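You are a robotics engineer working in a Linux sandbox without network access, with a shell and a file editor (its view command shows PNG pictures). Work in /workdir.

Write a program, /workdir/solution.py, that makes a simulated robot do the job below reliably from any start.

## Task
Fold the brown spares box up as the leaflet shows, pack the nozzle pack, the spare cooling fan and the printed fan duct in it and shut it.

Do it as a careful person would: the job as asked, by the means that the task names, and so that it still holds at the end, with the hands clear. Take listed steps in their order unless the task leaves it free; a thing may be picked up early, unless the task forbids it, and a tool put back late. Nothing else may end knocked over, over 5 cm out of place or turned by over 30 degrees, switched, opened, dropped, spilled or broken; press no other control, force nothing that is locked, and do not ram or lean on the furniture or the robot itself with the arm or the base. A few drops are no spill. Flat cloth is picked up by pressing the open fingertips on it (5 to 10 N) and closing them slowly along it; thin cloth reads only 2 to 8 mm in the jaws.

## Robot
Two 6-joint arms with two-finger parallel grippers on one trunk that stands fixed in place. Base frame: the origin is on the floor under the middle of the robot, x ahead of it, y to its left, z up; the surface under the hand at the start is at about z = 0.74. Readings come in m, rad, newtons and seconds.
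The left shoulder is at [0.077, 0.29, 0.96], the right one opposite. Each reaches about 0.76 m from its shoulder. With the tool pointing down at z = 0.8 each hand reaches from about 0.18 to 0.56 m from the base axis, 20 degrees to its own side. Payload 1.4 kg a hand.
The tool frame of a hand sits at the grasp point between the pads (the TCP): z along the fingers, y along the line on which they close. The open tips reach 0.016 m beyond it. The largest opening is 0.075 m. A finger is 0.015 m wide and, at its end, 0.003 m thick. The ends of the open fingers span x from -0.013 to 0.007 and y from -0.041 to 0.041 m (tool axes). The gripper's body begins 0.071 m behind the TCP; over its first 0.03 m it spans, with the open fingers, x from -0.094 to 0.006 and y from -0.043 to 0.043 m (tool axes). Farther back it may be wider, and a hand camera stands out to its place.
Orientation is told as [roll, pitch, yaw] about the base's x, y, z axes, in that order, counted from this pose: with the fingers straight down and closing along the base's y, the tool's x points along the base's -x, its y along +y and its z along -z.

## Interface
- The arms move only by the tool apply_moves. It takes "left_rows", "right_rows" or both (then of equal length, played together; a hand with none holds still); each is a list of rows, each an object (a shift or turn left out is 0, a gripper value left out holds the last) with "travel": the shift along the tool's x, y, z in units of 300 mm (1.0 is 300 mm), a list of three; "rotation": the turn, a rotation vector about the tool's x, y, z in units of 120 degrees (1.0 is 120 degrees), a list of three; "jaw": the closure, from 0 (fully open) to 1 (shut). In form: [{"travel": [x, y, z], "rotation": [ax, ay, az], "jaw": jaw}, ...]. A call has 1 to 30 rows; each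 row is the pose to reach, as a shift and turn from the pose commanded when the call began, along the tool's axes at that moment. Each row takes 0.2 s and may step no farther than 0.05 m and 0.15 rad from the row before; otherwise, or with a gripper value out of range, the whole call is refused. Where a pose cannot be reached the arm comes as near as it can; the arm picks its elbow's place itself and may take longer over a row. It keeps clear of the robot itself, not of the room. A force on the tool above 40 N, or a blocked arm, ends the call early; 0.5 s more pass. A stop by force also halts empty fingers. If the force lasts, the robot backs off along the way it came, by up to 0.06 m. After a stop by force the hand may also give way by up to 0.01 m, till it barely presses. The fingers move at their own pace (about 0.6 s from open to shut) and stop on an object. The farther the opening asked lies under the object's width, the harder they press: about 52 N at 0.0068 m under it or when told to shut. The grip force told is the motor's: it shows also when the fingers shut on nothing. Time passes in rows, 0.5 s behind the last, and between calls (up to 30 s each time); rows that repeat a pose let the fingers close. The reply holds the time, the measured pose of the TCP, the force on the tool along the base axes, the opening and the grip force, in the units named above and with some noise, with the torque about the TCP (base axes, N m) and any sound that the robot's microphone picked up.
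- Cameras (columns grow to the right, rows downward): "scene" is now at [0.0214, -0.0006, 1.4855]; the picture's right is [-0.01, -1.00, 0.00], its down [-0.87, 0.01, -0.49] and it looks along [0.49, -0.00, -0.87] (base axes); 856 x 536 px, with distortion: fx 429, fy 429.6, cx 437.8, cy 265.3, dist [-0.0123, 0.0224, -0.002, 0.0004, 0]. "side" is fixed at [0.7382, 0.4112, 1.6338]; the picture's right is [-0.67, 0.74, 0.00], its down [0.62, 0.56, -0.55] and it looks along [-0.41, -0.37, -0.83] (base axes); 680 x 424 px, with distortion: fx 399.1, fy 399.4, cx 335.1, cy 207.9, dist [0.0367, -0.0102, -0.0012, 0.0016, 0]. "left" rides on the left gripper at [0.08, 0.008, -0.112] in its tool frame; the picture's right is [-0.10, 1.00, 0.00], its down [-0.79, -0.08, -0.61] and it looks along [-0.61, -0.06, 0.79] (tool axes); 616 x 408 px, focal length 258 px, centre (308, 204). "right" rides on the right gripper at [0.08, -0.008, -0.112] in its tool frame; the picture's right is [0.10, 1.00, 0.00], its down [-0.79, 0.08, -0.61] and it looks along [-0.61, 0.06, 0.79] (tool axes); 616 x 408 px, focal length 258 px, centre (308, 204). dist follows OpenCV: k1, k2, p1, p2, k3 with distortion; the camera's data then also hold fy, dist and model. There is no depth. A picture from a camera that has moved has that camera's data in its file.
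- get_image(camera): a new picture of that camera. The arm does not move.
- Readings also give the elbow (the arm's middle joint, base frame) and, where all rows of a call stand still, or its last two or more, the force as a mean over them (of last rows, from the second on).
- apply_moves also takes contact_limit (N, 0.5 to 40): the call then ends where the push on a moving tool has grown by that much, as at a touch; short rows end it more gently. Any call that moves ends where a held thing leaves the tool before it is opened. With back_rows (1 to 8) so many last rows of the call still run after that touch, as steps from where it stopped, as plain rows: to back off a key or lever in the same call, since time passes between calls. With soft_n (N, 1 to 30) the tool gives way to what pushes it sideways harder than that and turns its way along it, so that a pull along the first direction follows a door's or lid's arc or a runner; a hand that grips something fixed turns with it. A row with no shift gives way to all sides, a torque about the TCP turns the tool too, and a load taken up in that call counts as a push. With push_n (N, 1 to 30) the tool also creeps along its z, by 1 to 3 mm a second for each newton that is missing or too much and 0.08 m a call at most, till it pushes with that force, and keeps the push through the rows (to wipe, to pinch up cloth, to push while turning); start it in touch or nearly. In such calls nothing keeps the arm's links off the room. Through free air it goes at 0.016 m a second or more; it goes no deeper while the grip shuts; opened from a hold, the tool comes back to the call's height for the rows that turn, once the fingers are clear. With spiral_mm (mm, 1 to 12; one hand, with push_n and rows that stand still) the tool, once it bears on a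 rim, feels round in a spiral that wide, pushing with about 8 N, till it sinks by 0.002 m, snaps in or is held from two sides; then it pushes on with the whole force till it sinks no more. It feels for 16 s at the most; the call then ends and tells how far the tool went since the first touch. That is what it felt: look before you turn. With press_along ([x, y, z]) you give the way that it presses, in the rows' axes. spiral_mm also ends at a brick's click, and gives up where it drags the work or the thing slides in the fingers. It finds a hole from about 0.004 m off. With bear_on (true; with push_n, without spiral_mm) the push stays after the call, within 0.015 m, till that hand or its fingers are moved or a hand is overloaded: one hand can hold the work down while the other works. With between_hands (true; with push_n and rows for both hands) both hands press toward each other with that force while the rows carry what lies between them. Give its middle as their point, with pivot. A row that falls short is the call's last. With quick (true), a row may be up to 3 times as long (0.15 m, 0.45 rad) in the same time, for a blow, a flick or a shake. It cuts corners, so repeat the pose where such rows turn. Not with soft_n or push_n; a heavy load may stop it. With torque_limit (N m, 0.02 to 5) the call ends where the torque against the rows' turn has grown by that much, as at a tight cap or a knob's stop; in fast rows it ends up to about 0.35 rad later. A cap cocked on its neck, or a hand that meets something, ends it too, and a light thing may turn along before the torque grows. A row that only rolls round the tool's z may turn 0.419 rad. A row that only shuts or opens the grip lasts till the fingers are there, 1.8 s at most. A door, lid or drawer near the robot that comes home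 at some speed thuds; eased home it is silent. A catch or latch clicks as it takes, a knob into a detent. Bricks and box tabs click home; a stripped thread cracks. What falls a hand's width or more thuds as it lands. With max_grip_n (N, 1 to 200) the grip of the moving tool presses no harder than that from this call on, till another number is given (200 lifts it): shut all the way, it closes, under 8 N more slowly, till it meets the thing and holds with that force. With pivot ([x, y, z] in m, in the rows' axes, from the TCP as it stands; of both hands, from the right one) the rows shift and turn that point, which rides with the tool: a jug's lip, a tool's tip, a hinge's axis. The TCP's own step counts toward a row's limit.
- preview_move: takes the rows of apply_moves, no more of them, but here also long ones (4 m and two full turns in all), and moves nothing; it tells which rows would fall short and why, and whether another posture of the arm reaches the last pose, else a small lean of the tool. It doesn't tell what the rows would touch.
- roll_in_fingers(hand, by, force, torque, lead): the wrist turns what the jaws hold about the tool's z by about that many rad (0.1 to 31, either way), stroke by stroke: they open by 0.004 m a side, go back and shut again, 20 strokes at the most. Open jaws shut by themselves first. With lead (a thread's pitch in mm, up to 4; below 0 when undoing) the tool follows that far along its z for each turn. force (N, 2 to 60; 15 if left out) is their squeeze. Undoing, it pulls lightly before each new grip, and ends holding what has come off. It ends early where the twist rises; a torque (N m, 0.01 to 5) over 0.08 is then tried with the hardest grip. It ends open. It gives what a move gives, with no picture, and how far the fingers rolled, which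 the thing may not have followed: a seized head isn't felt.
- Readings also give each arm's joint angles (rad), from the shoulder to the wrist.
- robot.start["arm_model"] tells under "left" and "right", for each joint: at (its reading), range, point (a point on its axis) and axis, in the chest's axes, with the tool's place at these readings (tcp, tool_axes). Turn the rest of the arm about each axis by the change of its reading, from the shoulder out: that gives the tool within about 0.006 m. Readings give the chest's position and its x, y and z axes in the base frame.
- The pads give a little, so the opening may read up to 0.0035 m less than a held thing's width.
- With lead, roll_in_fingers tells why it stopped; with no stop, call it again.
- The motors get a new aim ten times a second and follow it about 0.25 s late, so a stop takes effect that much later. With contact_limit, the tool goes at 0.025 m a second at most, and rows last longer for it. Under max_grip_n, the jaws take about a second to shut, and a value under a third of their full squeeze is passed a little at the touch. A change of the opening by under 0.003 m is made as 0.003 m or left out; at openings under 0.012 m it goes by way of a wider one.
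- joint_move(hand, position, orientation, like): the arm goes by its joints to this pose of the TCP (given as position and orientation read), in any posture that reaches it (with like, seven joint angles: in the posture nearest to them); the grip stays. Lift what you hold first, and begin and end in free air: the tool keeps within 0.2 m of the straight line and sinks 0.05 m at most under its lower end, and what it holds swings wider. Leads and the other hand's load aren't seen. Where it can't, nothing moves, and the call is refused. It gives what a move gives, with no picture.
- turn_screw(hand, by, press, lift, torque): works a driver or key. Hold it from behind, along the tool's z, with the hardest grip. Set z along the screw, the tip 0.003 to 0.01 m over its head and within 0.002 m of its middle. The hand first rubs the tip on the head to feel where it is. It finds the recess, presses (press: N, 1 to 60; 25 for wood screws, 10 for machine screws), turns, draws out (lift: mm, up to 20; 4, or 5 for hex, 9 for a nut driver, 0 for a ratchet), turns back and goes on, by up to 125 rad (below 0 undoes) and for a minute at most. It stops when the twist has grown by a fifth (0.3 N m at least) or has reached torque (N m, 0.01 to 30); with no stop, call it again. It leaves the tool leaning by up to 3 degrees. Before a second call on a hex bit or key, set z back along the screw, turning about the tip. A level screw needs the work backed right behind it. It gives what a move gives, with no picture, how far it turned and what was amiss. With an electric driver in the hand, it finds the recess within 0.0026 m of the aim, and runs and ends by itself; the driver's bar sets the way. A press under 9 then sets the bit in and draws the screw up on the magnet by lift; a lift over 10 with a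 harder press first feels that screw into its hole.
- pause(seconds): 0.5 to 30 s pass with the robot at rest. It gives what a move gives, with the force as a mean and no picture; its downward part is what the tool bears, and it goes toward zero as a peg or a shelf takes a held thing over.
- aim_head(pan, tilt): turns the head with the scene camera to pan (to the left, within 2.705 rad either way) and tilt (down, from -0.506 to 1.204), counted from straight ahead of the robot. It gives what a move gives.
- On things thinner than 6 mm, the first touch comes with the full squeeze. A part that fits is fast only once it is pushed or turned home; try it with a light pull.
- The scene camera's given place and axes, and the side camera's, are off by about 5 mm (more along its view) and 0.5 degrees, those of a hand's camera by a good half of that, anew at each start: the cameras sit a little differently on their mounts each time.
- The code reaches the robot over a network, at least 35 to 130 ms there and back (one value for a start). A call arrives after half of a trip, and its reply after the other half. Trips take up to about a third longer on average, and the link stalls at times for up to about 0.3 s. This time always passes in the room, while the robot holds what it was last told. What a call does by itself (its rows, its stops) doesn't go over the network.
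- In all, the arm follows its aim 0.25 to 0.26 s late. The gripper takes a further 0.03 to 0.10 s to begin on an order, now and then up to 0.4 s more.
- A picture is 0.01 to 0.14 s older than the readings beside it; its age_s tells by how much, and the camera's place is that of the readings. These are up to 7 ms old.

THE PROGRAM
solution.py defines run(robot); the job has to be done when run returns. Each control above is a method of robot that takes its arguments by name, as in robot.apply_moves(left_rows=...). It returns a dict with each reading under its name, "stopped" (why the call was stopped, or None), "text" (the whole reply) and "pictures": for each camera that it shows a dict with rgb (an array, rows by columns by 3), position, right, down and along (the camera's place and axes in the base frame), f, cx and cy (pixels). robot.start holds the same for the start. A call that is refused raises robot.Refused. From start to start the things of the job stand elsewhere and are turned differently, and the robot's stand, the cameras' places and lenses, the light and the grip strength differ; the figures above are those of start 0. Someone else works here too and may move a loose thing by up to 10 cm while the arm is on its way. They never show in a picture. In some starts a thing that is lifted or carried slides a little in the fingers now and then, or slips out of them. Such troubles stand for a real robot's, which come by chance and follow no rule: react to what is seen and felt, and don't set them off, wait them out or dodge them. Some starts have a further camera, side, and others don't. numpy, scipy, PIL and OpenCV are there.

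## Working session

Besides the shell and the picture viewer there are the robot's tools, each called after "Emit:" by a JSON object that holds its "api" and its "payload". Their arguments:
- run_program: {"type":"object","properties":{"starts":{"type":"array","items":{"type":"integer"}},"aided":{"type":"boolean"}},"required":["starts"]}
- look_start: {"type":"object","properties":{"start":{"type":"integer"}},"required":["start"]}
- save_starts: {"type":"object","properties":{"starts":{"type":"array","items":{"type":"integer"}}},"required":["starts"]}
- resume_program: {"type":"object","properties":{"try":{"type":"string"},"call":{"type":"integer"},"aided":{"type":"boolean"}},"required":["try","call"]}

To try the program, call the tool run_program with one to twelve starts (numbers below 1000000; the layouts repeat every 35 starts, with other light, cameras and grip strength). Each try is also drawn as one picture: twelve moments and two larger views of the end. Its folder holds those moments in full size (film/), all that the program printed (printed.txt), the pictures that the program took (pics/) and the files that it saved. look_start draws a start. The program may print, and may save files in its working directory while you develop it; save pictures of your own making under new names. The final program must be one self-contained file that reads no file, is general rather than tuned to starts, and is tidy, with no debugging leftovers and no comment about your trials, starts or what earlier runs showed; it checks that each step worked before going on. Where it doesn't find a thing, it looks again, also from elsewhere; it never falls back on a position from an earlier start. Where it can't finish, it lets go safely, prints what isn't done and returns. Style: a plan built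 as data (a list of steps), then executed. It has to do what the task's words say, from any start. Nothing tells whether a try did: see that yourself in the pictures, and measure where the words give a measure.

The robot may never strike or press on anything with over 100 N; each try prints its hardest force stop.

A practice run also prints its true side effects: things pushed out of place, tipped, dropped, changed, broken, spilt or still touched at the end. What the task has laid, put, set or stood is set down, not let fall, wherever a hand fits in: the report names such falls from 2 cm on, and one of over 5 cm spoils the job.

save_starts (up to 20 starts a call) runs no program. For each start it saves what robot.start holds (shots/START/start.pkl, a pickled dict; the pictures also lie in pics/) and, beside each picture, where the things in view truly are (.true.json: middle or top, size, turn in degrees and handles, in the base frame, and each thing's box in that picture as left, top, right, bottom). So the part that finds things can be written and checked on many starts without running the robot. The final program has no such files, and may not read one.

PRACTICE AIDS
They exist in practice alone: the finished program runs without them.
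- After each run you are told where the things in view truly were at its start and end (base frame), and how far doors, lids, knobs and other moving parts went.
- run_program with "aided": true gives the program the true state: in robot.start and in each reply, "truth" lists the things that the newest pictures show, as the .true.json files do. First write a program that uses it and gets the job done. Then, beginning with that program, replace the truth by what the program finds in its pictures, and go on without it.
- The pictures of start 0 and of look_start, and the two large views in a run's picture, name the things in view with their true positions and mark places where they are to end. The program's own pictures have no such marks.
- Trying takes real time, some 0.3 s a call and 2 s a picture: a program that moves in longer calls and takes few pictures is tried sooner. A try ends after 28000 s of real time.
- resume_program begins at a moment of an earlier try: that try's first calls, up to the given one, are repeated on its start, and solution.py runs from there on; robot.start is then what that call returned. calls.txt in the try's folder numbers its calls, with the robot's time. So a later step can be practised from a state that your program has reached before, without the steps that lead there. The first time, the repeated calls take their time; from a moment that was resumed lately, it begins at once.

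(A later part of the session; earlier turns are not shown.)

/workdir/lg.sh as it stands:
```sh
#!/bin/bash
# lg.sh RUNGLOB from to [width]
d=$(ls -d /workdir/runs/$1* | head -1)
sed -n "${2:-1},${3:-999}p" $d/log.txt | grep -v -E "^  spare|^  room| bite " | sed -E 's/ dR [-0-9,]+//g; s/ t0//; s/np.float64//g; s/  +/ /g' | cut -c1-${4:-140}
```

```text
truly, parts that move: brown spares box left side turns from 90 (shut) to 0 (open) degrees: 0 at the start, 0 to 142 on the way, 89.8 at the end; brown spares box left back ear turns from 90 (shut) to 0 (open) degrees: 0 at the start, -16.9 to 154.1 on the way, 90 at the end; brown spares box left front ear turns from 90 (shut) to 0 (open) degrees: -0 at the start, -16.9 to 150 on the way, 89.6 at the end; brown spares box left lid wing turns from 90 (shut) to 0 (open) degrees: 0 at the start, 0 to 166.1 on the way, 98.8 at the end; brown spares box back wall turns from 90 (shut) to 0 (open) degrees: -0 at the start, -1.5 to 90.6 on the way, 87.6 at the end; brown spares box front wall turns from 90 (shut) to 0 (open) degrees: -0 at the start, -2.3 to 90.7 on the way, 89.4 at the end; brown spares box lid turns from 90 (shut) to 0 (open) degrees: -0 at the start, -0 to 95 on the way, 94.3 at the end; brown spares box wall top turns from 90 (shut) to 0 (open) degrees: -0 at the start, -0.2 to 92.6 on the way, 90.9 at the end

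start 131: the program ran to its end; ended at 1400 s after 473 calls; force stops 0; side effects: none; picture: runs/097_start131/film.png
truly, at the start (base frame, m): brown spares box middle [0.466, 0.157, 0.741], turned 19.0 degrees; nozzle pack middle [0.549, -0.159, 0.758], turned -63.0 degrees; brown spares box inside top [0.465, 0.159, 0.743], turned 19.0 degrees; spare cooling fan middle [0.398, -0.236, 0.759], turned -63.0 degrees; printed fan duct middle [0.474, -0.198, 0.759], turned -63.0 degrees; brown spares box left side middle [0.36, 0.122, 0.741], turned to -0.0 degrees (shut 90.0, open 0.0); brown spares box left front ear middle [0.391, 0.032, 0.741], turned to -0.0 degrees (shut 90.0, open 0.0); brown spares box left back ear middle [0.331, 0.21, 0.741], turned to 0.0 degrees (shut 90.0, open 0.0); brown spares box left lid wing middle [0.311, 0.301, 0.741], turned to 0.0 degrees (shut 90.0, open 0.0); brown spares box front wall middle [0.496, 0.068, 0.741], turned to -0.0 degrees (shut 90.0, open 0.0); brown spares box back wall middle [0.436, 0.246, 0.741], turned to -0.0 degrees (shut 90.0, open 0.0); brown spares box wall top middle [0.505, 0.042, 0.741], turned to -0.0 degrees (shut 90.0, open 0.0); brown spares box inner wall middle [0.513, 0.016, 0.741], turned to 0.0 degrees (shut 90.0, open 0.0); brown spares box lid middle [0.407, 0.33, 0.741], turned to 0.0 degrees (shut 90.0, open 0.0); brown spares box right side middle [0.571, 0.193, 0.741], turned to -0.0 degrees (shut 90.0, open 0.0); brown spares box right front ear middle [0.601, 0.103, 0.741], turned to -0.0 degrees (shut 90.0, open 0.0)
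truly, at the end (base frame, m): brown spares box middle [0.404, 0.14, 0.741], turned 2.0 degrees; nozzle pack middle [0.409, 0.106, 0.752], turned 2.0 degrees; brown spares box inside top [0.404, 0.142, 0.743], turned 2.0 degrees; spare cooling fan middle [0.433, 0.182, 0.753], turned 1.0 degrees; printed fan duct middle [0.373, 0.176, 0.753], turned 93.0 degrees; brown spares box left back ear middle [0.343, 0.204, 0.766], turned to 89.4 degrees (shut 90.0, open 0.0); brown spares box back wall middle [0.402, 0.21, 0.766], turned to 87.7 degrees (shut 90.0, open 0.0); brown spares box right back ear middle [0.461, 0.208, 0.766], turned to 89.4 degrees (shut 90.0, open 0.0); brown spares box lid middle [0.404, 0.147, 0.787], turned to 95.3 degrees (shut 90.0, open 0.0); brown spares box left lid wing middle [0.326, 0.143, 0.769], turned to 100.5 degrees (shut 90.0, open 0.0); brown spares box left side middle [0.318, 0.138, 0.766], turned to 89.7 degrees (shut 90.0, open 0.0); spares order board middle [0.47, -0.2, 0.744], turned -63.0 degrees; brown spares box right lid wing middle [0.483, 0.148, 0.769], turned to 99.7 degrees (shut 90.0, open 0.0); brown spares box right side middle [0.491, 0.143, 0.766], turned to 89.7 degrees (shut 90.0, open 0.0)
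truly, parts that move: brown spares box left side turns from 90 (shut) to 0 (open) degrees: -0 at the start, -0 to 142.3 on the way, 89.7 at the end; brown spares box left front ear turns from 90 (shut) to 0 (open) degrees: -0 at the start, -17.4 to 154.8 on the way, 89.6 at the end; brown spares box left back ear turns from 90 (shut) to 0 (open) degrees: 0 at the start, -17.4 to 154.5 on the way, 89.4 at the end; brown spares box left lid wing turns from 90 (shut) to 0 (open) degrees: 0 at the start, 0 to 169.4 on the way, 100.5 at the end; brown spares box front wall turns from 90 (shut) to 0 (open) degrees: -0 at the start, -0.1 to 90.6 on the way, 89.4 at the end; brown spares box back wall turns from 90 (shut) to 0 (open) degrees: -0 at the start, -2 to 90.6 on the way, 87.7 at the end; brown spares box wall top turns from 90 (shut) to 0 (open) degrees: -0 at the start, -0 to 94 on the way, 92.2 at the end; brown spares box inner wall turns from 90 (shut) to 0 (open) degrees: 0 at the start, 0 to 154.7 on the way, 87 at the end

start 132: the program ran to its end; ended at 1509 s after 511 calls; force stops 1, the hardest at 40 N; side effects: none; picture: runs/097_start132/film.png
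truly, at the start (base frame, m): brown spares box middle [0.46, 0.197, 0.741], turned 7.0 degrees; nozzle pack middle [0.676, -0.128, 0.758], turned -105.0 degrees; brown spares box inside top [0.46, 0.199, 0.743], turned 7.0 degrees; spare cooling fan middle [0.511, -0.086, 0.759], turned -105.0 degrees; printed fan duct middle [0.593, -0.107, 0.759], turned -105.0 degrees; brown spares box left side middle [0.35, 0.184, 0.741], turned to -0.0 degrees (shut 90.0, open 0.0); brown spares box left front ear middle [0.361, 0.09, 0.741], turned to -0.0 degrees (shut 90.0, open 0.0); brown spares box left back ear middle [0.339, 0.277, 0.741], turned to 0.0 degrees (shut 90.0, open 0.0); brown spares box front wall middle [0.471, 0.104, 0.741], turned to -0.0 degrees (shut 90.0, open 0.0); brown spares box wall top middle [0.475, 0.076, 0.741], turned to -0.0 degrees (shut 90.0, open 0.0); brown spares box inner wall middle [0.478, 0.049, 0.741], turned to 0.0 degrees (shut 90.0, open 0.0); brown spares box back wall middle [0.449, 0.29, 0.741], turned to -0.0 degrees (shut 90.0, open 0.0); brown spares box left lid wing middle [0.339, 0.369, 0.741], turned to 0.0 degrees (shut 90.0, open 0.0); brown spares box lid middle [0.439, 0.378, 0.741], turned to -0.0 degrees (shut 90.0, open 0.0); brown spares box right side middle [0.571, 0.21, 0.741], turned to -0.0 degrees (shut 90.0, open 0.0); brown spares box right front ear middle [0.582, 0.116, 0.741], turned to -0.0 degrees (shut 90.0, open 0.0)
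truly, at the end (base frame, m): brown spares box middle [0.397, 0.132, 0.741], turned 1.0 degrees; nozzle pack middle [0.405, 0.097, 0.752], turned 1.0 degrees; brown spares box inside top [0.397, 0.134, 0.743], turned 1.0 degrees; spare cooling fan middle [0.429, 0.162, 0.753], turned 1.0 degrees; printed fan duct middle [0.365, 0.171, 0.753], turned -89.0 degrees; brown spares box left back ear middle [0.336, 0.197, 0.766], turned to 89.4 degrees (shut 90.0, open 0.0); brown spares box back wall middle [0.395, 0.202, 0.766], turned to 87.7 degrees (shut 90.0, open 0.0); brown spares box right back ear middle [0.454, 0.2, 0.766], turned to 89.4 degrees (shut 90.0, open 0.0); brown spares box lid middle [0.397, 0.139, 0.787], turned to 95.3 degrees (shut 90.0, open 0.0); brown spares box left lid wing middle [0.318, 0.135, 0.769], turned to 100.6 degrees (shut 90.0, open 0.0); brown spares box left side middle [0.31, 0.13, 0.766], turned to 89.7 degrees (shut 90.0, open 0.0); brown spares box right lid wing middle [0.475, 0.139, 0.769], turned to 100.7 degrees (shut 90.0, open 0.0)
truly, parts that move: brown spares box left side turns from 90 (shut) to 0 (open) degrees: -0 at the start, -0 to 151.5 on the way, 89.7 at the end; brown spares box left front ear turns from 90 (shut) to 0 (open) degrees: -0 at the start, -39.8 to 150.6 on the way, 89.6 at the end; brown spares box left back ear turns from 90 (shut) to 0 (open) degrees: 0 at the start, -40.3 to 155.2 on the way, 89.4 at the end; brown spares box front wall turns from 90 (shut) to 0 (open) degrees: -0 at the start, -0.1 to 90.7 on the way, 89.4 at the end; brown spares box wall top turns from 90 (shut) to 0 (open) degrees: -0 at the start, -0.1 to 93.9 on the way, 92 at the end; brown spares box inner wall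 turns from 90 (shut) to 0 (open) degrees: 0 at the start, 0 to 155.1 on the way, 87.2 at the end; brown spares box back wall turns from 90 (shut) to 0 (open) degrees: -0 at the start, -1.3 to 90.6 on the way, 87.7 at the end; brown spares box left lid wing turns from 90 (shut) to 0 (open) degrees: 0 at the start, 0 to 168.9 on the way, 100.6 at the end
raise the near side: stopped in row 3 (left hand): the force on the tool passed its limit at 40 N (the readings are from after the stop); the commanded pose is now the measured one

start 133: the program ran to its end; ended at 1555 s after 516 calls; force stops 1, the hardest at 40 N; side effects: none; picture: runs/097_start133/film.png
truly, at the start (base frame, m): brown spares box middle [0.435, 0.151, 0.741], turned 26.0 degrees; nozzle pack middle [0.376, -0.196, 0.758], turned 86.0 degrees; brown spares box inside top [0.434, 0.153, 0.743], turned 26.0 degrees; spare cooling fan middle [0.546, -0.207, 0.759], turned 86.0 degrees; printed fan duct middle [0.461, -0.201, 0.759], turned 86.0 degrees; brown spares box left side middle [0.335, 0.102, 0.741], turned to -0.0 degrees (shut 90.0, open 0.0); brown spares box left back ear middle [0.294, 0.186, 0.741], turned to 0.0 degrees (shut 90.0, open 0.0); brown spares box left front ear middle [0.376, 0.017, 0.741], turned to -0.0 degrees (shut 90.0, open 0.0); brown spares box left lid wing middle [0.263, 0.274, 0.741], turned to 0.0 degrees (shut 90.0, open 0.0); brown spares box back wall middle [0.394, 0.235, 0.741], turned to -0.0 degrees (shut 90.0, open 0.0); brown spares box front wall middle [0.476, 0.067, 0.741], turned to -0.0 degrees (shut 90.0, open 0.0); brown spares box wall top middle [0.488, 0.042, 0.741], turned to -0.0 degrees (shut 90.0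, open 0.0); brown spares box lid middle [0.355, 0.315, 0.741], turned to 0.0 degrees (shut 90.0, open 0.0); brown spares box inner wall middle [0.5, 0.017, 0.741], turned to 0.0 degrees (shut 90.0, open 0.0); brown spares box right side middle [0.535, 0.2, 0.741], turned to -0.0 degrees (shut 90.0, open 0.0); brown spares box lid flap middle [0.318, 0.39, 0.741], turned to 0.0 degrees (shut 90.0, open 0.0)
truly, at the end (base frame, m): brown spares box middle [0.404, 0.133, 0.741], turned 3.0 degrees; nozzle pack middle [0.406, 0.106, 0.752], turned -178.0 degrees; brown spares box inside top [0.404, 0.134, 0.743], turned 3.0 degrees; spare cooling fan middle [0.434, 0.168, 0.753], turned 94.0 degrees; printed fan duct middle [0.372, 0.171, 0.753], turned -177.0 degrees; brown spares box left back ear middle [0.341, 0.195, 0.766], turned to 89.7 degrees (shut 90.0, open 0.0); brown spares box back wall middle [0.4, 0.203, 0.766], turned to 87.6 degrees (shut 90.0, open 0.0); brown spares box right back ear middle [0.459, 0.202, 0.766], turned to 89.6 degrees (shut 90.0, open 0.0); spares order board middle [0.469, -0.201, 0.744], turned 86.0 degrees; brown spares box lid middle [0.404, 0.14, 0.788], turned to 94.6 degrees (shut 90.0, open 0.0); brown spares box left lid wing middle [0.325, 0.133, 0.77], turned to 99.5 degrees (shut 90.0, open 0.0); brown spares box left side middle [0.318, 0.128, 0.766], turned to 89.8 degrees (shut 90.0, open 0.0); brown spares box right lid wing middle [0.482, 0.142, 0.77], turned to 100.3 degrees (shut 90.0, open 0.0)
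truly, parts that move: brown spares box left side turns from 90 (shut) to 0 (open) degrees: -0 at the start, -0 to 145.3 on the way, 89.8 at the end; brown spares box left back ear turns from 90 (shut) to 0 (open) degrees: 0 at the start, -25.2 to 154.2 on the way, 89.7 at the end; brown spares box left front ear turns from 90 (shut) to 0 (open) degrees: -0 at the start, -25.3 to 154.5 on the way, 89.6 at the end; brown spares box left lid wing turns from 90 (shut) to 0 (open) degrees: 0 at the start, 0 to 167.2 on the way, 99.5 at the end; brown spares box back wall turns from 90 (shut) to 0 (open) degrees: -0 at the start, -0.5 to 90.6 on the way, 87.6 at the end; brown spares box front wall turns from 90 (shut) to 0 (open) degrees: -0 at the start, -0.2 to 90.7 on the way, 89.4 at the end; brown spares box wall top turns from 90 (shut) to 0 (open) degrees: -0 at the start, -0.2 to 93.4 on the way, 91.5 at the end; brown spares box lid turns from 90 (shut) to 0 (open) degrees: 0 at the start, 0 to 95.2 on the way, 94.6 at the end
```

```bash
cd /workdir && ./sm.py 097 | cut -c1-400 | grep -v '^$' | head -50; cat src/55_survey.py
```

```text
#### 097_start115
  0@6 1@19 2@24 3@48 4@56 5@57 6@68 7@84 8@117 9@141 10@141 11@172 12@190 13@207 14@224 15@232
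198: !! SETBACK the box is not as it was thought to be look < gauge < raise_front_wall
202: !! SETBACK a move fell short play < swing < go_to_posture < go < park < let_go < recover
  16@290 17@297 18@358 19@390 20@424 21@448 22@464 23@484 24@485 25@497 26@509
414: !! SETBACK the fingers have missed the nozzle pack take_spare < carry < pack
  27@536 28@580
456: ALL DONE
#### 097_start118
  0@6 1@19 2@24 3@48 4@56 5@57 6@69 7@109 8@118 9@142 10@149 11@166 12@184 13@202 14@220 15@228 16@244 17@251 18@302 19@318 20@350 21@374 22@390 23@410 24@411 25@424 26@436 27@448 28@496
394: ALL DONE
#### 097_start122
  0@6 1@19 2@24 3@48 4@55 5@57
61: !! SETBACK the right arm does not reach go < park < calibrate
63: !! SETBACK the right arm does not reach go < park < let_go < recover
65: !! SETBACK the right arm does not reach go < park < let_go < recover
67: !! SETBACK the right arm does not reach go < park < let_go < recover
69: !! SETBACK the right arm does not reach go < park < let_go < recover
71: !! SETBACK the right arm does not reach go < park < let_go < recover
73: EXC RuntimeError('too many setbacks') setback_log:2581 < carry_out:2465 < steps:2586 < <lambda>:2589
#### 097_start123
  0@6 1@19 2@24 3@48 4@57 5@58 6@70 7@112 8@120 9@136 10@136 11@154 12@172 13@190 14@207 15@215 16@231 17@238 18@293 19@309 20@334 21@358 22@373 23@394 24@395 25@407 26@419 27@431 28@476
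379: ALL DONE
#### 097_start124
  0@6 1@19 2@24 3@56 4@64 5@65 6@76 7@124 8@133 9@157 10@164 11@180 12@198 13@215 14@232 15@240 16@264 17@271 18@326 19@350 20@383 21@416 22@431 23@450 24@451 25@467 26@481 27@493 28@537
431: ALL DONE
#### 097_start126
  0@6 1@19 2@24 3@48 4@56 5@57 6@69 7@77 8@101 9@117 10@117 11@134 12@152 13@171 14@188 15@196 16@212 17@219 18@274 19@290 20@322 21@346 22@361 23@382 24@383 25@395 26@407 27@419 28@469
373: ALL DONE
#### 097_start127
  0@6 1@19 2@24 3@48 4@55 5@56 6@68 7@100 8@100 9@116 10@116 11@134 12@152 13@169 14@186 15@194 16@218 17@225 18@277 19@293 20@319 21@343 22@358 23@377 24@378 25@391 26@403 27@415 28@462
367: ALL DONE
#### 097_start129
  0@6 1@19 2@24 3@57 4@65 5@66 6@77 7@101 8@144 9@160 10@160 11@176 12@194 13@211 14@228 15@236 16@252 17@259 18@317 19@333 20@365 21@389 22@404 23@420 24@421 25@433 26@447 27@459 28@509
400: ALL DONE
#### 097_start130
  0@6 1@19 2@24 3@48 4@55 5@56 6@67 7@100 8@100 9@124 10@124 11@141 12@159 13@176 14@193 15@201 16@217 17@225 18@280 19@296 20@321 21@345 22@360 23@380 24@381 25@393 26@405 27@419 28@463
371: ALL DONE
#### 097_start131
  0@6 1@19 2@24 3@48 4@55 5@56 6@68 7@92 8@92 9@108 10@108 11@125 12@143 13@160 14@177 15@185 16@201 17@209 18@280 19@296 20@329 21@355 22@370 23@388 24@389 25@401 26@414 27@426 28@473
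373: ALL DONE
#### 097_start132
  0@6 1@19 2@24 3@48 4@55 5@56 6@67
66: !! SETBACK stopped in row 3 (left hand): the force on the tool passed its limit at 40 N (the readings play < follow < pinch < raise_panel < raise_side
  7@94 8@129 9@145 10@152 11@168 12@187 13@204 14@221 15@229 16@245 17@252 18@310 19@334 20@367 21@391 22@406 23@426 24@427 25@440 26@452 27@464 28@511
400: ALL DONE
#### 097_start133
  0@6 1@19 2@24 3@48 4@55 5@56 6@68 7@126 8@134 9@150 10@150 11@168 12@186 13@203 14@220 15@228 16@252 17@259 18@315 19@339 20@364 21@396 22@411 23@431 24@432 25@444 26@456 27@470 28@516
407: ALL DONE
# ---------------------------------------------------------------- getting ready

GLANCES = ((0.1, 1.0), (0.5, 1.0), (-0.4, 1.0), (0.1, 0.75))      # pan and tilt of the head
STAPLED = dict(front=89, top=50, inner=121)
ROLL = dict(front=90, top=90, inner=90)
SHUT = dict(back=88, lid=93, flap=86, wingL=99, wingR=99)
ROLL_CHOICES = [ROLL, *[dict(front=front, top=35, inner=83) for front in (54, 70)],
                *[dict(front=front, top=2, inner=88) for front in (35, 54)]]
LID_CHOICES = [SHUT, dict(back=87, lid=83, flap=55), dict(back=85, lid=65, flap=60),
               *[dict(back=back, lid=lid, flap=60) for back in (50, 68, 85) for lid in (20, 45)],
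               *[dict(back=back, lid=0, flap=60) for back in (0, 16, 32, 48)]]
FOLD_CHOICES = [LID_CHOICES, ROLL_CHOICES,
                *[[{name: angle} for angle in range(-32 * ("ear" in name), 101, 16)] for name in NAMES[1:]]]
BLANK_MIDDLE = (0, 50, 0)


class Surveyor(Rig):
    """Finds the things on the table."""

    def __init__(self, robot):
        super().__init__(robot)
        self.table_edge, self.glance, self.spares = 0.0, None, {}
        self.stowed = {}          # place (mm) and yaw in the box of each spare that is packed
        self.carrying = None      # name of the spare in the right hand, with the side and pitch of the grip

    def park(self, *hands):
        for hand in hands or HANDS:
            side = 1 if hand == "left" else -1
            R = tool_axes(-Z, camera=np.array([-1, -0.6 * side, 0]))
            self.go(hand, Pose((0.30, side * 0.48, 0.98), R, 0.0 if self.carrying and hand == "right" else OPEN))

    def search(self, what, find):
        """Turn the head from glance to glance till find succeeds on its picture."""
        for glance in sorted(GLANCES, key=lambda g: g != self.glance):
            if glance != self.glance:
                self.take(self.robot.aim_head(pan=glance[0], tilt=glance[1]))
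                self.belief.forget_scene()
                self.glance = glance
            if find(self.picture("scene")):
                return
        raise Setback(f"the {what} is not to be seen")

    def unsure(self):
        """The choices of angles for the creases that were being bent when last seen."""
        return next((choices for choices in FOLD_CHOICES if self.belief.spread(next(iter(choices[0]))) > 20), [{}])

    def find_box(self, camera):
        box = self.box
        view = TopView(camera, (*box.p[:2], TABLE), (0.3, 0.5), 0.004, self.room.hides)
        if "board" in self.room.blocks:
            view.seen &= block_distance(view.points, *self.room.blocks["board"]) > 0.006
        card, on_table = view.shows_card(), view.points[..., 0] > self.table_edge
        shapes = [[(box.folded(**choice).corners(name) - box.p) @ box.R for name in NAMES] for choice in self.unsure()]
        for most in (40,) if self.belief.locked else (40, 180) if box.angles.any() else (180,):
            yaws = round(box.yaw) + np.arange(-most, most, 4)
            fit, foot, yaw = max((view.find(card, shape, yaws, 0.016, on_table) for shape in shapes), key=itemgetter(0))
            log('  box',f'{fit:.2f}',fm(foot,1e3),yaw)
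            if fit > 0.7:
                break
        if fit > 0.4:
            self.belief.place(foot[0], foot[1], yaw)
        return fit > 0.4

    def find_surroundings(self, camera):
        view = TopView(camera, (0.5, 0.0, TABLE), (0.4, 0.65), 0.004, self.room.hides)
        mat = view.points[view.shows_mat()]
        self.table_edge = (np.percentile(mat[:, 0], 1) if len(mat) > 500 else self.box.p[0] - 0.1) - 0.017
        contrast, leaflet = find_leaflet(camera, self.box.p, self.room.hides)
        view.seen &= self.box.distance(view.points) > 0.008
        fit, foot, yaw = view.find(view.warmth > 0.13, [BOARD], range(0, 180, 3), 0.012,
                                   view.points[..., 0] > self.table_edge)
        log('  room',f'{contrast:.3f}',fm(leaflet,1,3),f'board {fit:.2f}',fm(foot,1e3),yaw,f'edge {self.table_edge:.3f}')
        self.room.blocks.update(leaflet=leaflet_block(*leaflet), board=block_round(BOARD, foot, yaw))
        return contrast > 0.04 and fit > 0.45

    def ground(self, place):
        """The point of the board or else the table under this place."""
        on_board = block_distance(np.r_[place[:2], TABLE + 0.004], *self.room.blocks["board"]) < 0
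        return np.r_[place[:2], TABLE + BOARD[:, 2].max() * on_board]

    def hides_spares(self, eye, points):
        share = np.minimum(self.box.cast(eye, points)[1], 1)
        return self.room.hides(eye, points) | (eye[2] + share * (points[:, 2] - eye[2]) > TABLE + 0.03)

    def match_spare(self, name, camera, middle, reach, pitch, yaws):
        view = TopView(camera, middle, reach, pitch, self.hides_spares)
        return view.find(view.shows(name), [SPARES[name]], yaws, 0.008, view.points[..., 0] > self.table_edge)

    def find_spare(self, name, camera, near=None, reach=0.3, pitch=0.002):
        near = self.room.blocks["board"][0] if near is None else near
        fit, foot, yaw = self.match_spare(name, camera, self.ground(near), reach, pitch, range(0, ALIKE[name], 4))
        log('  spare',name,f'{fit:.2f}',fm(foot,1e3),yaw)
        if fit > 0.45:
            self.note_spare(name, self.ground(foot), yaw)
        return fit > 0.45

    def range_spare(self, name, camera):
        """Correct the place of a spare by its size in the picture; returns how much higher it seems than it is."""
        (foot, yaw), matches = self.spares[name], []
        for rise in np.arange(-0.016, 0.021, 0.004):
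            middle = foot + (camera.p - foot) * rise / (camera.p - foot)[2]
            fit, place, turned = self.match_spare(name, camera, middle, 0.1, 0.001, yaw + np.arange(-8, 9, 4))
            matches.append((fit - 100 * rise ** 2, rise, place, turned))
        log('  range',fm([m[0] for m in matches],100),fm(max(matches)[2],1e3),max(matches)[3])
        _, rise, place, turned = max(matches)
        self.note_spare(name, place - rise * Z, turned)
        return rise

    def note_spare(self, name, foot, yaw):
        self.spares[name], self.room.blocks[name] = (foot, yaw), block_round(SPARES[name], foot, yaw)

    def survey(self):
        self.park()
        self.search("box", self.find_box)
        self.look("scene")
        self.search("leaflet, the board or a spare", lambda camera: self.find_surroundings(camera)
                    and all([self.find_spare(name, camera) for name in SPARES]))

    def view(self, hand="left"):
        """Bring a hand's camera to where it overlooks the whole box."""
        middle = self.box.at(0, 70, 0)
        toward = unit((middle - self.arms[hand].points[0]) * (1, 1, 0))
        facing = about(Z, np.degrees(np.arcsin(toward[1])))
        poses = [Pose(middle + height * Z - back * toward, facing @ about(Y, pitch) @ DOWN)
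                 for back in (0.06, 0.12, 0.18, 0.24)
                 for height, pitch in ((0.25, 0), (0.22, 0), (0.19, 0), (0.2, -15))]
        self.go(hand, max(poses, key=lambda pose: min(self.ease(hand, [pose], ()), 0.12)))

    def guesses(self, choices):
        """A guess for each choice of angles; the roll cannot stand unless its tabs have clicked."""
        return [partial(self.belief.expect, 2 if choice in (STAPLED, ROLL, SHUT) else 7, **choice)
                for choice in choices if choice != ROLL or "click" in self.heard]

    def refind_box(self):
        """Find the box anew after something unforeseen, with the angles of the creases that were being bent."""
        self.search("box", self.find_box)
        self.belief.loosen(0, 0, 5)
        self.belief.distrust_arms()
        self.view()
        self.look("left", self.guesses(self.unsure()))
        self.look("left", suspects=NAMES[1:])
        self.park("left")

    def calibrate(self, hand):
        """Look at the blank from several sides, which shows how this arm's readings err."""
        side = 1 if hand == "left" else -1
        middle = self.box.at(*BLANK_MIDDLE) + (0.03 if hand == "left" else -0.13) * Y
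        views = [((0, 0, 0.15), 0, 0, -15), ((0, 0.06, 0.09), 30, 25, -10), ((0.02, -0.08, 0.07), -30, -25, -10),
                 ((-0.03, 0, 0.06), -80, 0, -20), ((0, 0.04, 0.05), -20, -25, -25), ((-0.05, 0.05, 0.07), -50, 15, -30)]
        seen, jogs = [], [partial(self.belief.jog, hand, shift) for shift in product((0, -0.03, 0.03), repeat=2)]
        for shift, yaw, roll, pitch in views:
            R = about(Z, side * yaw) @ about(X, side * roll) @ about(Y, pitch) @ DOWN
            for nearer in (0, 0.05, 0.1):
                pose = Pose(middle + np.array(shift) * (1, side, 1), R)
                pose = pose.changed(nearer * unit((self.arms[hand].points[0] - middle) * (1, 1, 0)))
                if self.ease(hand, [pose]) > 0.1:
                    self.go(hand, pose)
                    with suppress(Setback):
                        seen.append(self.look(hand, jogs[:1] if seen else jogs, share=0.5))
                    break
        self.park(hand)
        if len(seen) < 3:
            raise Setback(f"the {hand} camera does not get the box in view")
        self.belief.see_fingers(seen, hand)
```

```bash
cd /workdir && ./lg.sh 097_start122 30 90 220
```

```text
 31 off l:84,1,66 e 1,1,-0 F 2,-1,-1 g60/0 | box -4,1,1 y0 sideR=19
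 look 32 l 115/120 -0,2,-0 [30/31] 
 pinch sideR start 18 inset 16 b0.0 25 -1 -15 60 [94. 59. 48.]
 look 34 l 145/152 2,3,-3 [32/34] 
 37 bent l:84,20,13 e 14,-5,12 F 7,-1,19 g44/4 | box -2,3,-1 y-0 sideR=88
 39 off l:75,28,66 e 4,3,-0 F 3,-2,-2 g58/0 | box -5,4,0 y1 sideR=51
 look 40 l 163/173 -1,-5,1 [62/66] 
 pinch sideR start 52 inset 32 b0.0 25 -1 -15 60 [150. 30. 19.]
 look 42 l 179/198 0,2,0 [55/67] 
 45 bent l:66,23,11 e 12,-2,9 F 2,-0,20 g15/6 | box -6,1,-1 y0 sideR=136 bearR=-4 fearR=-4
 47 off l:53,28,66 e -1,3,0 F -4,4,-2 g47/0 | box -8,2,0 y0 sideR=81 bearR=-1 fearR=-1
 look 48 l 181/196 5,0,1 [71/78] 
== mark 3 call 48 t=135
-- 4 lay the box ready @48
 slide ('sideR', 0, 35, -1) 4 3 413,210,741
 look 50 l 189/217 -2,-2,1 [70/79] 
 52 grip 2.1 l:93,5,29 e 2,0,1 F -1,1,-0 g2/52 | box -3,2,-0 y1 
 53 slid l:40,71,29 e -1,2,-0 F -3,2,1 g2/52 | box -49,106,1 y-24 
 look 55 l 153/224 2,1,0 [63/78] 
 55 off l:98,28,62 e 1,-0,0 F 10,1,-2 g30/0 | box -5,1,1 y1 
== mark 4 call 55 t=150
-- 5 clear the way @55
== mark 5 call 57 t=158
-- 6 gauge the right arm @57
 look 59 r 184/200 13,28,11 [34/34] 
 look 61 r 229/314 -3,-7,0 [33/33] 
 look 63 r 174/248 -4,2,-0 [14/14] 
 look 65 r 268/315 -2,3,5 [17/17] 
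 look 67 r 242/325 -3,5,-4 [30/31] 
!! SETBACK the right arm does not reach go < park < calibrate
 67 at l:-108,271,238 e 1,-2,-0 F 1,1,-0 g75/0 | r:-57,-127,63 e -2,2,-7 F 3,5,-2 g75/0 | box -7,1,1 y-0 
!! SETBACK the right arm does not reach go < park < let_go < recover
 71 at l:-109,274,240 e -0,1,1 F 3,2,3 g75/0 | r:-73,-133,158 e -2,1,-1 F -1,0,-1 g75/0 | box -7,1,1 y-0 
!! SETBACK the right arm does not reach go < park < let_go < recover
 74 at l:-110,272,237 e -1,-0,-1 F 1,1,2 g75/0 | r:-89,-140,251 e -2,-1,-3 F -1,-0,-1 g75/0 | box -7,1,1 y-0 
!! SETBACK the right arm does not reach go < park < let_go < recover
 77 at l:-109,273,238 e -0,0,-1 F 1,1,1 g75/0 | r:-91,-142,252 e -2,-1,-2 F -0,2,1 g75/0 | box -7,1,1 y-0 
!! SETBACK the right arm does not reach go < park < let_go < recover
 80 at l:-109,273,239 e 0,0,1 F 5,2,3 g75/0 | r:-92,-142,254 e -1,-1,-1 F -3,-7,-4 g75/0 | box -7,1,1 y-0 
!! SETBACK the right arm does not reach go < park < let_go < recover
 83 at l:-110,273,238 e -1,-0,-0 F 1,1,1 g75/0 | r:-91,-142,261 e 0,-1,1 F -1,-1,-1 g75/0 | box -7,1,1 y-0 
EXC RuntimeError('too many setbacks') setback_log:2581 < carry_out:2465 < steps:2586 < <lambda>:2589
 83 end l:-110,273,238 e -1,-0,-0 F 1,1,1 g75/0 | r:-91,-142,261 e 0,-1,1 F -1,-1,-1 g75/0 | box -7,1,1 y-0 
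```

```bash
cd /workdir && cat src/50_rig.py src/20_arm.py; cat dev/dry.py; sed -n 66,75p runs/097_start122/calls.txt | cut -c1-300
```

```text
# ---------------------------------------------------------------- moving

class Pose:
    """A pose of the tool, told by the tip of one finger (-1, 1) or the middle between the tips (0)."""

    def __init__(self, tip, R, gap=OPEN, finger=0, force=(0, 0, 0), torque=(0, 0, 0)):
        self.tip, self.R, self.gap, self.finger = np.array(tip, float), R, gap, finger
        self.force, self.torque = np.array(force, float), np.array(torque, float)

    @property
    def point(self):
        return np.array([0.001, self.finger * max(self.gap, 0) / 2, REACH])

    @property
    def p(self):
        return self.tip - self.R @ self.point

    def changed(self, shift=(0, 0, 0), **changes):
        return Pose(**{**vars(self), "tip": self.tip + shift, **changes})

    def by(self, finger):
        """The same pose, told by another finger."""
        return self.changed(self.R[:, 1] * (finger - self.finger) * self.gap / 2, finger=finger)

    def toward(self, other, share):
        start = vars(self.by(other.finger))
        blend = {key: start[key] + (value - start[key]) * share for key, value in vars(other).items() if key != "R"}
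        return Pose(R=self.R @ turn(rotvec(self.R.T @ other.R) * share), **blend)


def tool_axes(fingers, camera=None, closing=None):
    """Tool axes from the fingers' direction and roughly where the camera sits or the jaws close."""
    z = unit(fingers)
    y = unit(np.cross(z, camera)) if closing is None else unit(closing - z * (z @ closing))
    return np.column_stack([np.cross(y, z), y, z])


DOWN = tool_axes(-Z, camera=-X)


class Rig:
    """The robot, moved by joint paths and by true poses."""

    def __init__(self, robot):
        self.robot = robot
        self.arms = {hand: Arm(hand, robot.start) for hand in HANDS}
        self.belief, self.room = Belief(self.arms), Room(self.arms)
        self.goal = {hand: self.here(hand) for hand in HANDS}
        self.gains = {name: white_balance(picture) for name, picture in robot.start["pictures"].items()}
        self.heard = ""

    @property
    def box(self):
        return self.belief.box

    def here(self, hand):
        arm = self.arms[hand]
        p, R = arm.pose()
        return Pose(p + R @ (0.001, 0, REACH), R, arm.gap)

    def take(self, reply):
        for arm in self.arms.values():
            arm.read(reply)
        self.heard += " ".join(line for line in reply["text"].splitlines() if line.startswith("heard"))
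        return reply

    def play(self, paths, **options):
        """Run through joint paths {hand: [(readings, gap), ...]}, a row for each entry."""
        while any(paths.values()):
            paths = {hand: self.paced(hand, path) for hand, path in paths.items()}
            count = max(len(path) for path in paths.values())
            paths = {hand: path + path[-1:] * (count - len(path)) for hand, path in paths.items()}
            resting = {hand: (arm.q, arm.told) for hand, arm in self.arms.items()
                       if all(norm(q - arm.wanted) < 0.003 for q, _ in paths.get(hand, ()))}
            rows = {hand + "_rows": self.arms[hand].rows(path[:30]) for hand, path in paths.items()}
            reply = self.take(self.robot.apply_moves(**rows, **options))
            short = re.search(r"\(row (\d+):.*short by", reply["text"])
            if reply["stopped"] and not short:
                for hand, arm in self.arms.items():
                    arm.aim_at(*resting.get(hand, (arm.q, arm.told)))
                    arm.adrift, self.goal[hand] = True, self.here(hand)
                raise (Slipped if "left the tool" in reply["stopped"] else Setback)(reply["stopped"])
            if short:
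                for hand in paths:
                    arm = self.arms[hand]
                    arm.wanted, arm.aim, arm.aim_pose = arm.aims[min(int(short[1]), len(arm.aims)) - 1]
                    arm.adrift, self.goal[hand] = True, self.here(hand)
                self.room.spacing += 0.004 * ("other arm" in reply["text"])
                raise Setback("a move fell short")
            paths = {hand: path[30:] for hand, path in paths.items()}

    def paced(self, hand, path):
        """The path with rows put in wherever a step would be too long."""
        arm, out = self.arms[hand], []
        last, last_pose = arm.wanted, arm.chain(arm.wanted)
        for q, gap in path:
            p, R = arm.chain(q)[:2]
            count = int(max(norm(p - last_pose[0]) / 0.036, norm(rotvec(last_pose[1].T @ R)) / 0.11,
                            abs(q - last).max() / 0.14)) + 1
            out += [(last + (q - last) * k / count, gap) for k in range(1, count + 1)]
            last, last_pose = q, (p, R)
        return out

    def joint_path(self, hand, poses):
        arm, path = self.arms[hand], []
        q = arm.q
        for pose in poses:
            q, short = arm.solve(pose.p, pose.R, q)
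            if short > 0.03:
                raise OutOfReach(f"the {hand} arm does not reach")
            aim = q + arm.straining(q, pose.tip, pose.force, pose.torque)
            path.append((np.clip(aim, arm.limits[0] + 0.01, arm.limits[1] - 0.01), pose.gap))
        return path

    def follow(self, step=0.008, squeeze=200, bite=0.0, **routes):
        """Take each hand through its poses in straight lines, by about step (m) a row.

        The jaws aim bite (m) under the poses' gap, and press with squeeze (N) at most.
        """
        routes = {hand: [self.goal[hand]] + (r if isinstance(r, list) else [r]) for hand, r in routes.items()}
        legs = max(len(r) for r in routes.values())
        routes = {hand: r + r[-1:] * (legs - len(r)) for hand, r in routes.items()}
        dense = {hand: [] for hand in routes}
        for k in range(legs - 1):
            count = int(max(max(norm(a.p - b.p), 0.06 * norm(rotvec(a.R.T @ b.R)), abs(a.gap - b.gap) / 2,
                                norm(a.force - b.force) * step / 4) / step
                            for a, b in (r[k:k + 2] for r in routes.values()))) + 1
            for hand, r in routes.items():
                dense[hand] += [r[k].toward(r[k + 1], (j + 1) / count) for j in range(count)]
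        paths = {hand: self.joint_path(hand, poses) for hand, poses in dense.items()}
        self.goal.update({hand: r[-1] for hand, r in routes.items()})
        self.play({hand: [(q, gap - bite) for q, gap in path] for hand, path in paths.items()}, max_grip_n=squeeze)

    def persist(self, hand, pose, step, rows=1):
        """Go to the pose even though what the fingers touch gives way meanwhile."""
        for _ in range(3):
            with suppress(Slipped):
                return self.follow(step, **{hand: [pose] * rows})

    def insist(self, hand, pose, most, step=0.005, **grip):
        """Go to the pose against a resistance of up to `most` N; returns how far it is missed."""
        force = self.goal[hand].force
        for _ in range(4):
            self.follow(step, **grip, **{hand: pose.changed(force=force)})
            miss = pose.tip - self.here(hand).by(pose.finger).tip
            if norm(miss) < 0.002 or norm(force) > 0.99 * most:
                break
            force = force + 0.8 * self.arms[hand].stiffness(pose.tip) @ miss
            force *= min(1, most / norm(force))
        return miss

    def wait(self, seconds):
        self.take(self.robot.pause(seconds=seconds))

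    def swing(self, hand, postures, gap):
        """Go by the joints through these postures."""
        path, last = [], self.arms[hand].wanted
        for q in postures:
            count = int(abs(q - last).max() / 0.1) + 1
            path += [(last + (q - last) * k / count, gap) for k in range(1, count + 1)]
            last = q
        self.play({hand: path})
        self.goal[hand] = self.here(hand)

    def posture(self, hand, pose, within=0.001):
        """Readings that reach the pose, or None."""
        arm = self.arms[hand]
        bearing = np.arctan2(*(pose.p - arm.points[0])[1::-1])
        for seed in (arm.q, arm.facing(bearing)):
            q, short = arm.solve(pose.p, pose.R, seed)
            if short < within:
                return q
        return None

    def bears(self, hand, q, pose):
        """Whether the arm can be aimed as far beyond the posture as the pose's force needs."""
        arm = self.arms[hand]
        if not pose.force.any():
            return True
        strain = arm.straining(q, pose.tip, pose.force, pose.torque)
        room = block_distance(balls(arm, q + strain, pose.gap), *TRUNK) - RADII
        return abs(strain).max() < 0.44 and room.min() > 0.005

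    def rehearse(self, hand, poses, touching=NAMES):
        """Postures for as many of the poses as the arm can go through, and its least margin up to each.

        The hand may touch the panels named in touching, and those that lie flat.
        """
        arm, q = self.arms[hand], self.posture(hand, poses[0])
        postures, margins, touching = [], [1.0], [*touching, *self.box.flat()]
        for pose in poses if q is not None else ():
            before = q
            q, short = arm.solve(pose.p, pose.R, q)
            margin = min((q - arm.limits[0]).min(), (arm.limits[1] - q).min(), (q[2] - 0.15) / 2,
                         30 * self.room.clearance(hand, q, pose.gap),
                         0.06 + 20 * (self.box.distance(balls(arm, q, pose.gap), touching) - RADII).min())
            if short > 0.001 or abs(q - before).max() > 1.2 or margin < 0.06 or not self.bears(hand, q, pose):
                break
            postures.append(q)
            margins.append(min(margin, margins[-1]))
        return postures, margins[1:]

    def ease(self, hand, poses, touching=NAMES):
        """The least margin with which an arm goes through all these poses, 0 if it cannot."""
        postures, margins = self.rehearse(hand, poses, touching)
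        return margins[-1] if len(postures) == len(poses) else 0.0

    def go(self, hand, pose):
        """Bring the hand to the pose through free air."""
        q = self.posture(hand, pose, 0.01)
        if q is None:
            raise OutOfReach(f"the {hand} arm does not reach")
        self.go_to_posture(hand, q, pose.gap)
        self.goal[hand] = pose

    def go_to_posture(self, hand, q, gap):
        arm = self.arms[hand]
        narrow = arm.gap if arm.grip > 3 else min(gap, arm.gap)
        for width, margin in ((max(gap, arm.gap), 0.025), (narrow, 0.015), (narrow, 0.005)):
            way = self.room.route(hand, arm.wanted, q, width, self.box, margin)
            if way:
                break
        else:
            raise OutOfReach(f"the {hand} arm finds no free way")
        self.swing(hand, way, min(gap, width))
        if gap > width:
            self.swing(hand, [q], gap)
        if arm.adrift:
            p, R = arm.aim_pose
            angles = Rotation.from_matrix(R @ np.diag([-1.0, 1.0, -1.0])).as_euler("xyz")
            self.take(self.robot.joint_move(hand=hand, position=p.tolist(), orientation=angles.tolist(),
                                            like=np.insert(arm.aim, 2, 0).tolist()))
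            arm.adrift = False

    def look(self, name, guesses=(lambda: None,), suspects=(), share=0.45):
        """Take in a picture of the box; one that does not bear out where the box should be changes nothing."""
        camera, belief = self.picture(name), self.belief
        before = belief.snapshot()
        edges = belief.see_best(camera, name, guesses, self.room.hides)
        if name in HANDS:
            edges = belief.mend(belief.reseat(edges, name, self.room.hides), name, self.room.hides, suspects)
        fits = edges.fits()
        seen_log(self,name,before,edges,fits)
        if fits.sum() < max(25, share * len(fits)):
            belief.go_back(before)
            raise Setback("the box is not as it was thought to be")
        return camera

    def gauge(self, hand, name, low, high):
        """Look how far a crease stands, which should be somewhere from low to high."""
        angles = np.linspace(high, low, int((high - low) / 18) + 2)
        self.look(hand, [partial(self.belief.expect, 8, **{name: angle}) for angle in angles], [name])
        return self.box[name]

    def picture(self, name):
        camera = Camera(self.robot.get_image(camera=name)["pictures"][name], self.gains[name])
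        if name in HANDS:
            arm = self.arms[name]
            R = camera.R @ arm.eye_axes.T
            p, _, points, axes = arm.chain(arm.q)
            crept = np.r_[camera.p - R @ arm.eye - arm.told[0], rotvec(R @ arm.told[1].T)]
            arm.q = arm.q + np.linalg.lstsq(arm.jacobian(p, points, axes), crept, rcond=0.02)[0]
            arm.told = camera.p - R @ arm.eye, R
            self.belief.fade_play(name)
        self.belief.set_camera(camera, name)
        camera.mark_robot(self.room.hides)
        return camera


# ---------------------------------------------------------------- arms

JOINTS = [0, 1, 3, 4, 5, 6]                       # of the seven told, the third is fixed
SERVO = np.array([80, 80, 80, 10, 10, 10.0])      # N m per rad
REACH = 0.016                                     # fingertips beyond the TCP
OPEN = 0.075

# What is estimated of an arm, with its spread at the outset.
ERRORS = {
    "zero": np.radians([1.5, 1.5, 1.5, 2, 2, 2]),                 # joint zeros
    "foot": np.array([0.007, 0.007, 0.005, 0.01, 0.01, 0.01]),    # place of the arm's foot
    "mount": np.array([0.003, 0.003, 0.003, 0.006, 0.006, 0.006]),  # hand camera
    "flex": np.array([1e-6, 0.0007, 0.0015, 0.004, 0.006, 1e-6]),   # rad per N m between motor and link
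    "play": np.array([0.002, 0.0015, 0.0015, 0.003, 0.004, 0.004]),  # the rest, valid near one posture
}
USUAL_FLEX = np.array([0.001, 0.001, 0.0012, 0.012, 0.012, 0.012])
FRICTION = np.array([0.0032, 0.0062, 0.0055, 0.004, 0.0038, 0.0038])    # rad by which a joint trails
BACKLASH = np.array([0.003, 0, 0, 0, 0.001, 0.0005])


def damped(J, error):
    """A bounded least-squares step of the joints."""
    step = np.linalg.solve(J.T @ J + 5e-5 * np.eye(6), J.T @ error)
    return step * 0.4 / max(0.4, abs(step).max())


class Arm:
    """Kinematics of one arm, as read and as it truly is."""

    def __init__(self, hand, start):
        model, chest = start["arm_model"][hand], np.array(start["chest position"], float)
        self.hand = hand
        self.rest = np.array(model["at"])[JOINTS]
        self.limits = np.array(model["range"])[JOINTS].T
        self.points = np.array(model["point"])[JOINTS] + chest
        self.axes = unit(np.array(model["axis"])[JOINTS])
        self.tcp, self.tool = np.array(model["tcp"]) + chest, squared_up(model["tool_axes"])
        self.skews = np.array([skew(a) for a in self.axes])
        self.errors = {name: np.zeros(6) for name in ERRORS}
        p, R = read_pose(start, hand)
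        camera = Camera(start["pictures"][hand])
        self.eye, self.eye_axes = R.T @ (camera.p - p), R.T @ camera.R
        self.read(start)
        self.aim_at(self.q, self.told)
        self.adrift = False          # a stop leaves the commanded pose known only roughly

    def read(self, reply):
        self.q = np.array(reply[self.hand + "_joint angles"])[JOINTS]
        self.told = read_pose(reply, self.hand)
        self.gap = reply[self.hand + "_finger_gap"]
        self.grip = reply[self.hand + "_grip_force"]
        self.force = np.array(reply[self.hand + "_contact_force"])

    def aim_at(self, q, told):
        self.wanted, self.aim, self.aim_pose, self.lead = q, q, told, np.zeros(6)

    def rows(self, path):
        """Rows that take the joints along the path, each aimed ahead by what its friction holds back."""
        (origin, axes), rows, self.aims = self.aim_pose, [], []
        for q, gap in path:
            self.lead = np.clip(self.lead + 2.5 * (q - self.wanted), -FRICTION, FRICTION)
            self.wanted, self.aim = q, np.clip(q + self.lead, self.limits[0] + 0.005, self.limits[1] - 0.005)
            p, R = self.aim_pose = self.chain(self.aim)[:2]
            self.aims.append((self.wanted, self.aim, self.aim_pose))
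            rows.append({"travel": (axes.T @ (p - origin) / 0.3).tolist(),
                         "rotation": (rotvec(axes.T @ R) / np.radians(120)).tolist(),
                         "jaw": float(np.clip(1 - gap / OPEN, 0, 1))})
        return rows

    def facing(self, bearing):
        """An easy posture with the arm turned this way (rad)."""
        here = np.arctan2(*np.cross(self.axes[1], Z)[1::-1])
        first = self.rest[0] + (bearing - here) * np.sign(self.axes[0, 2])
        return np.array([first, 0.4, 1.4, 1.3, 1.57, 0.0])

    def chain(self, q):
        """TCP, tool axes, joint points and joint axes by the model alone."""
        d = (q - self.rest)[:, None, None]
        steps = np.eye(3) + np.sin(d) * self.skews + (1 - np.cos(d)) * self.skews @ self.skews
        R, t, points, axes = np.eye(3), np.zeros(3), np.empty((6, 3)), np.empty((6, 3))
        for i in range(6):
            points[i], axes[i] = R @ self.points[i] + t, R @ self.axes[i]
            R = R @ steps[i]
            t = points[i] - R @ self.points[i]
        return R @ self.tcp + t, R @ self.tool, points, axes

    @staticmethod
    def jacobian(point, points, axes):
        r = point - points
        sweep = axes[:, [1, 2, 0]] * r[:, [2, 0, 1]] - axes[:, [2, 0, 1]] * r[:, [1, 2, 0]]
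        return np.vstack([sweep.T, axes.T])

    def weight(self, q):
        """Torque of the arm's own weight on each joint."""
        _, R, at, axes = self.chain(q)
        places = np.array([at[0], (at[1] + at[2]) / 2, (at[2] + at[3]) / 2, (at[3] + at[4]) / 2, at[5],
                           at[5] + 0.04 * R[:, 2]])
        weights = 9.81 * np.array([0, 1.47, 0.98, 0.47, 0.4, 0.6])
        borne = np.cumsum(weights[::-1])[::-1, None]
        lever = np.cumsum((places * weights[:, None])[::-1], 0)[::-1] - borne * at
        return axes[:, 1] * lever[:, 0] - axes[:, 0] * lever[:, 1]

    def load(self, q, aim):
        return self.weight(q) - SERVO * (aim - q)

    def slip(self, q, aim):
        """How far the links stand from their motors."""
        e = self.errors
        slack = BACKLASH * np.tanh((aim - q) / 0.002)
        return e["zero"] + e["play"] + (USUAL_FLEX + e["flex"]) * self.load(q, aim) - slack

    def true_chain(self, q, aim=None):
        p, R, points, axes = self.chain(q + self.slip(q, q if aim is None else aim))
        foot, tilt = self.points[0], turn(self.errors["foot"][3:])
        shift = foot + self.errors["foot"][:3]
        return tilt @ (p - foot) + shift, tilt @ R, (points - foot) @ tilt.T + shift, axes @ tilt.T

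    def pose(self):
        return self.true_chain(self.q, self.aim)[:2]

    def solve(self, p, R, q, margin=0.03):
        """Readings at which the tool truly has this pose, and what is left to go (m)."""
        foot, tilt = self.points[0], turn(self.errors["foot"][3:])
        p, R = tilt.T @ (p - foot - self.errors["foot"][:3]) + foot, tilt.T @ R
        low, high = self.limits[0] + margin, self.limits[1] - margin
        for _ in range(2):
            slip, last = self.slip(q, q), np.inf
            for _ in range(30):
                here, axes_here, points, axes = self.chain(q + slip)
                error = np.r_[p - here, 0.2 * rotvec(R @ axes_here.T)]
                left = norm(error)
                if left < 5e-5 or abs(last - left) < 1e-5:
                    break
                J = self.jacobian(here, points, axes) * np.array([1, 1, 1, 0.2, 0.2, 0.2])[:, None]
                step = damped(J, error)
                stuck = (q <= low) & (step < 0) | (q >= high) & (step > 0)
                if stuck.any():
                    step = damped(J * ~stuck, error)
                q, last = np.clip(q + step, low, high), left
            if left > 0.01:
                break
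        return q, left

    def straining(self, q, point, force, torque):
        """How far beyond q to aim so that the tool exerts this force at point, and this torque."""
        _, _, points, axes = self.true_chain(q)
        return self.jacobian(point, points, axes).T @ np.r_[force, torque] * (1 / SERVO + USUAL_FLEX)

    def stiffness(self, point):
        """Force per shift at a point of the tool."""
        J = self.jacobian(point, *self.true_chain(self.q)[2:])[:3]
        return np.linalg.inv(J * (1 / SERVO + USUAL_FLEX) @ J.T)


"""dry run: kinematics only. usage: from dry import *; rig=dry('028:R') or dry(start=5)"""
import sys,pickle,json,glob,shutil,os,time
shutil.copy('/workdir/solution.py','/workdir/tmp/sol.py'); sys.path.insert(0,'/workdir/tmp')
import sol
from sol import *
def _play(self,paths,**k):
    for h,p in paths.items():
        a=self.arms[h]; a.rows(self.paced(h,p)); a.adrift=False; a.q=a.wanted.copy(); a.aim=a.q.copy(); a.gap=max(p[-1][1],0.03 if getattr(self,'carrying',None) else 0.002); a.told=a.chain(a.q)[:2]
Rig.play=_play; Rig.look=lambda s,n,g=(lambda:None,),suspects=(),share=0:g[0](); Rig.wait=lambda s,t:None
sol.cheat=lambda *a:None; sol.log=lambda *a:print(*a); sol.trace=lambda *a:None; sol.snap=lambda *a:None; sol.mark=lambda *a:None; sol.show=lambda *a:None
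def truth(s):
    T={}
    for f in glob.glob(f'/workdir/shots/{s}/pics/*.true.json'):
        d=json.load(open(f))
        for t in (d if isinstance(d,list) else d.get('things',d)):
            n=TRUTH.get(t['name'].replace('brown spares box','').strip())
            if n: T[n]=t
    return T
def dry(state=None,start=0):
    class R: pass
    R.start=pickle.load(open(f'/workdir/shots/{start}/start.pkl','rb')); R.truth=truth(start); R.fresh={}; R.n=0; R.t=0
    if state: return restore(R,state)
    rig=TOP(R); t=R.truth['box']; rig.belief.place(*t['centre'][:2],t['yaw']); return rig
66 177.8 s apply_moves
67 177.9 s get_image
68 178.8 s apply_moves
69 185.4 s apply_moves
70 186.2 s apply_moves
71 187.0 s apply_moves
72 188.0 s apply_moves
73 194.6 s apply_moves
74 195.4 s apply_moves
75 196.4 s apply_moves
```

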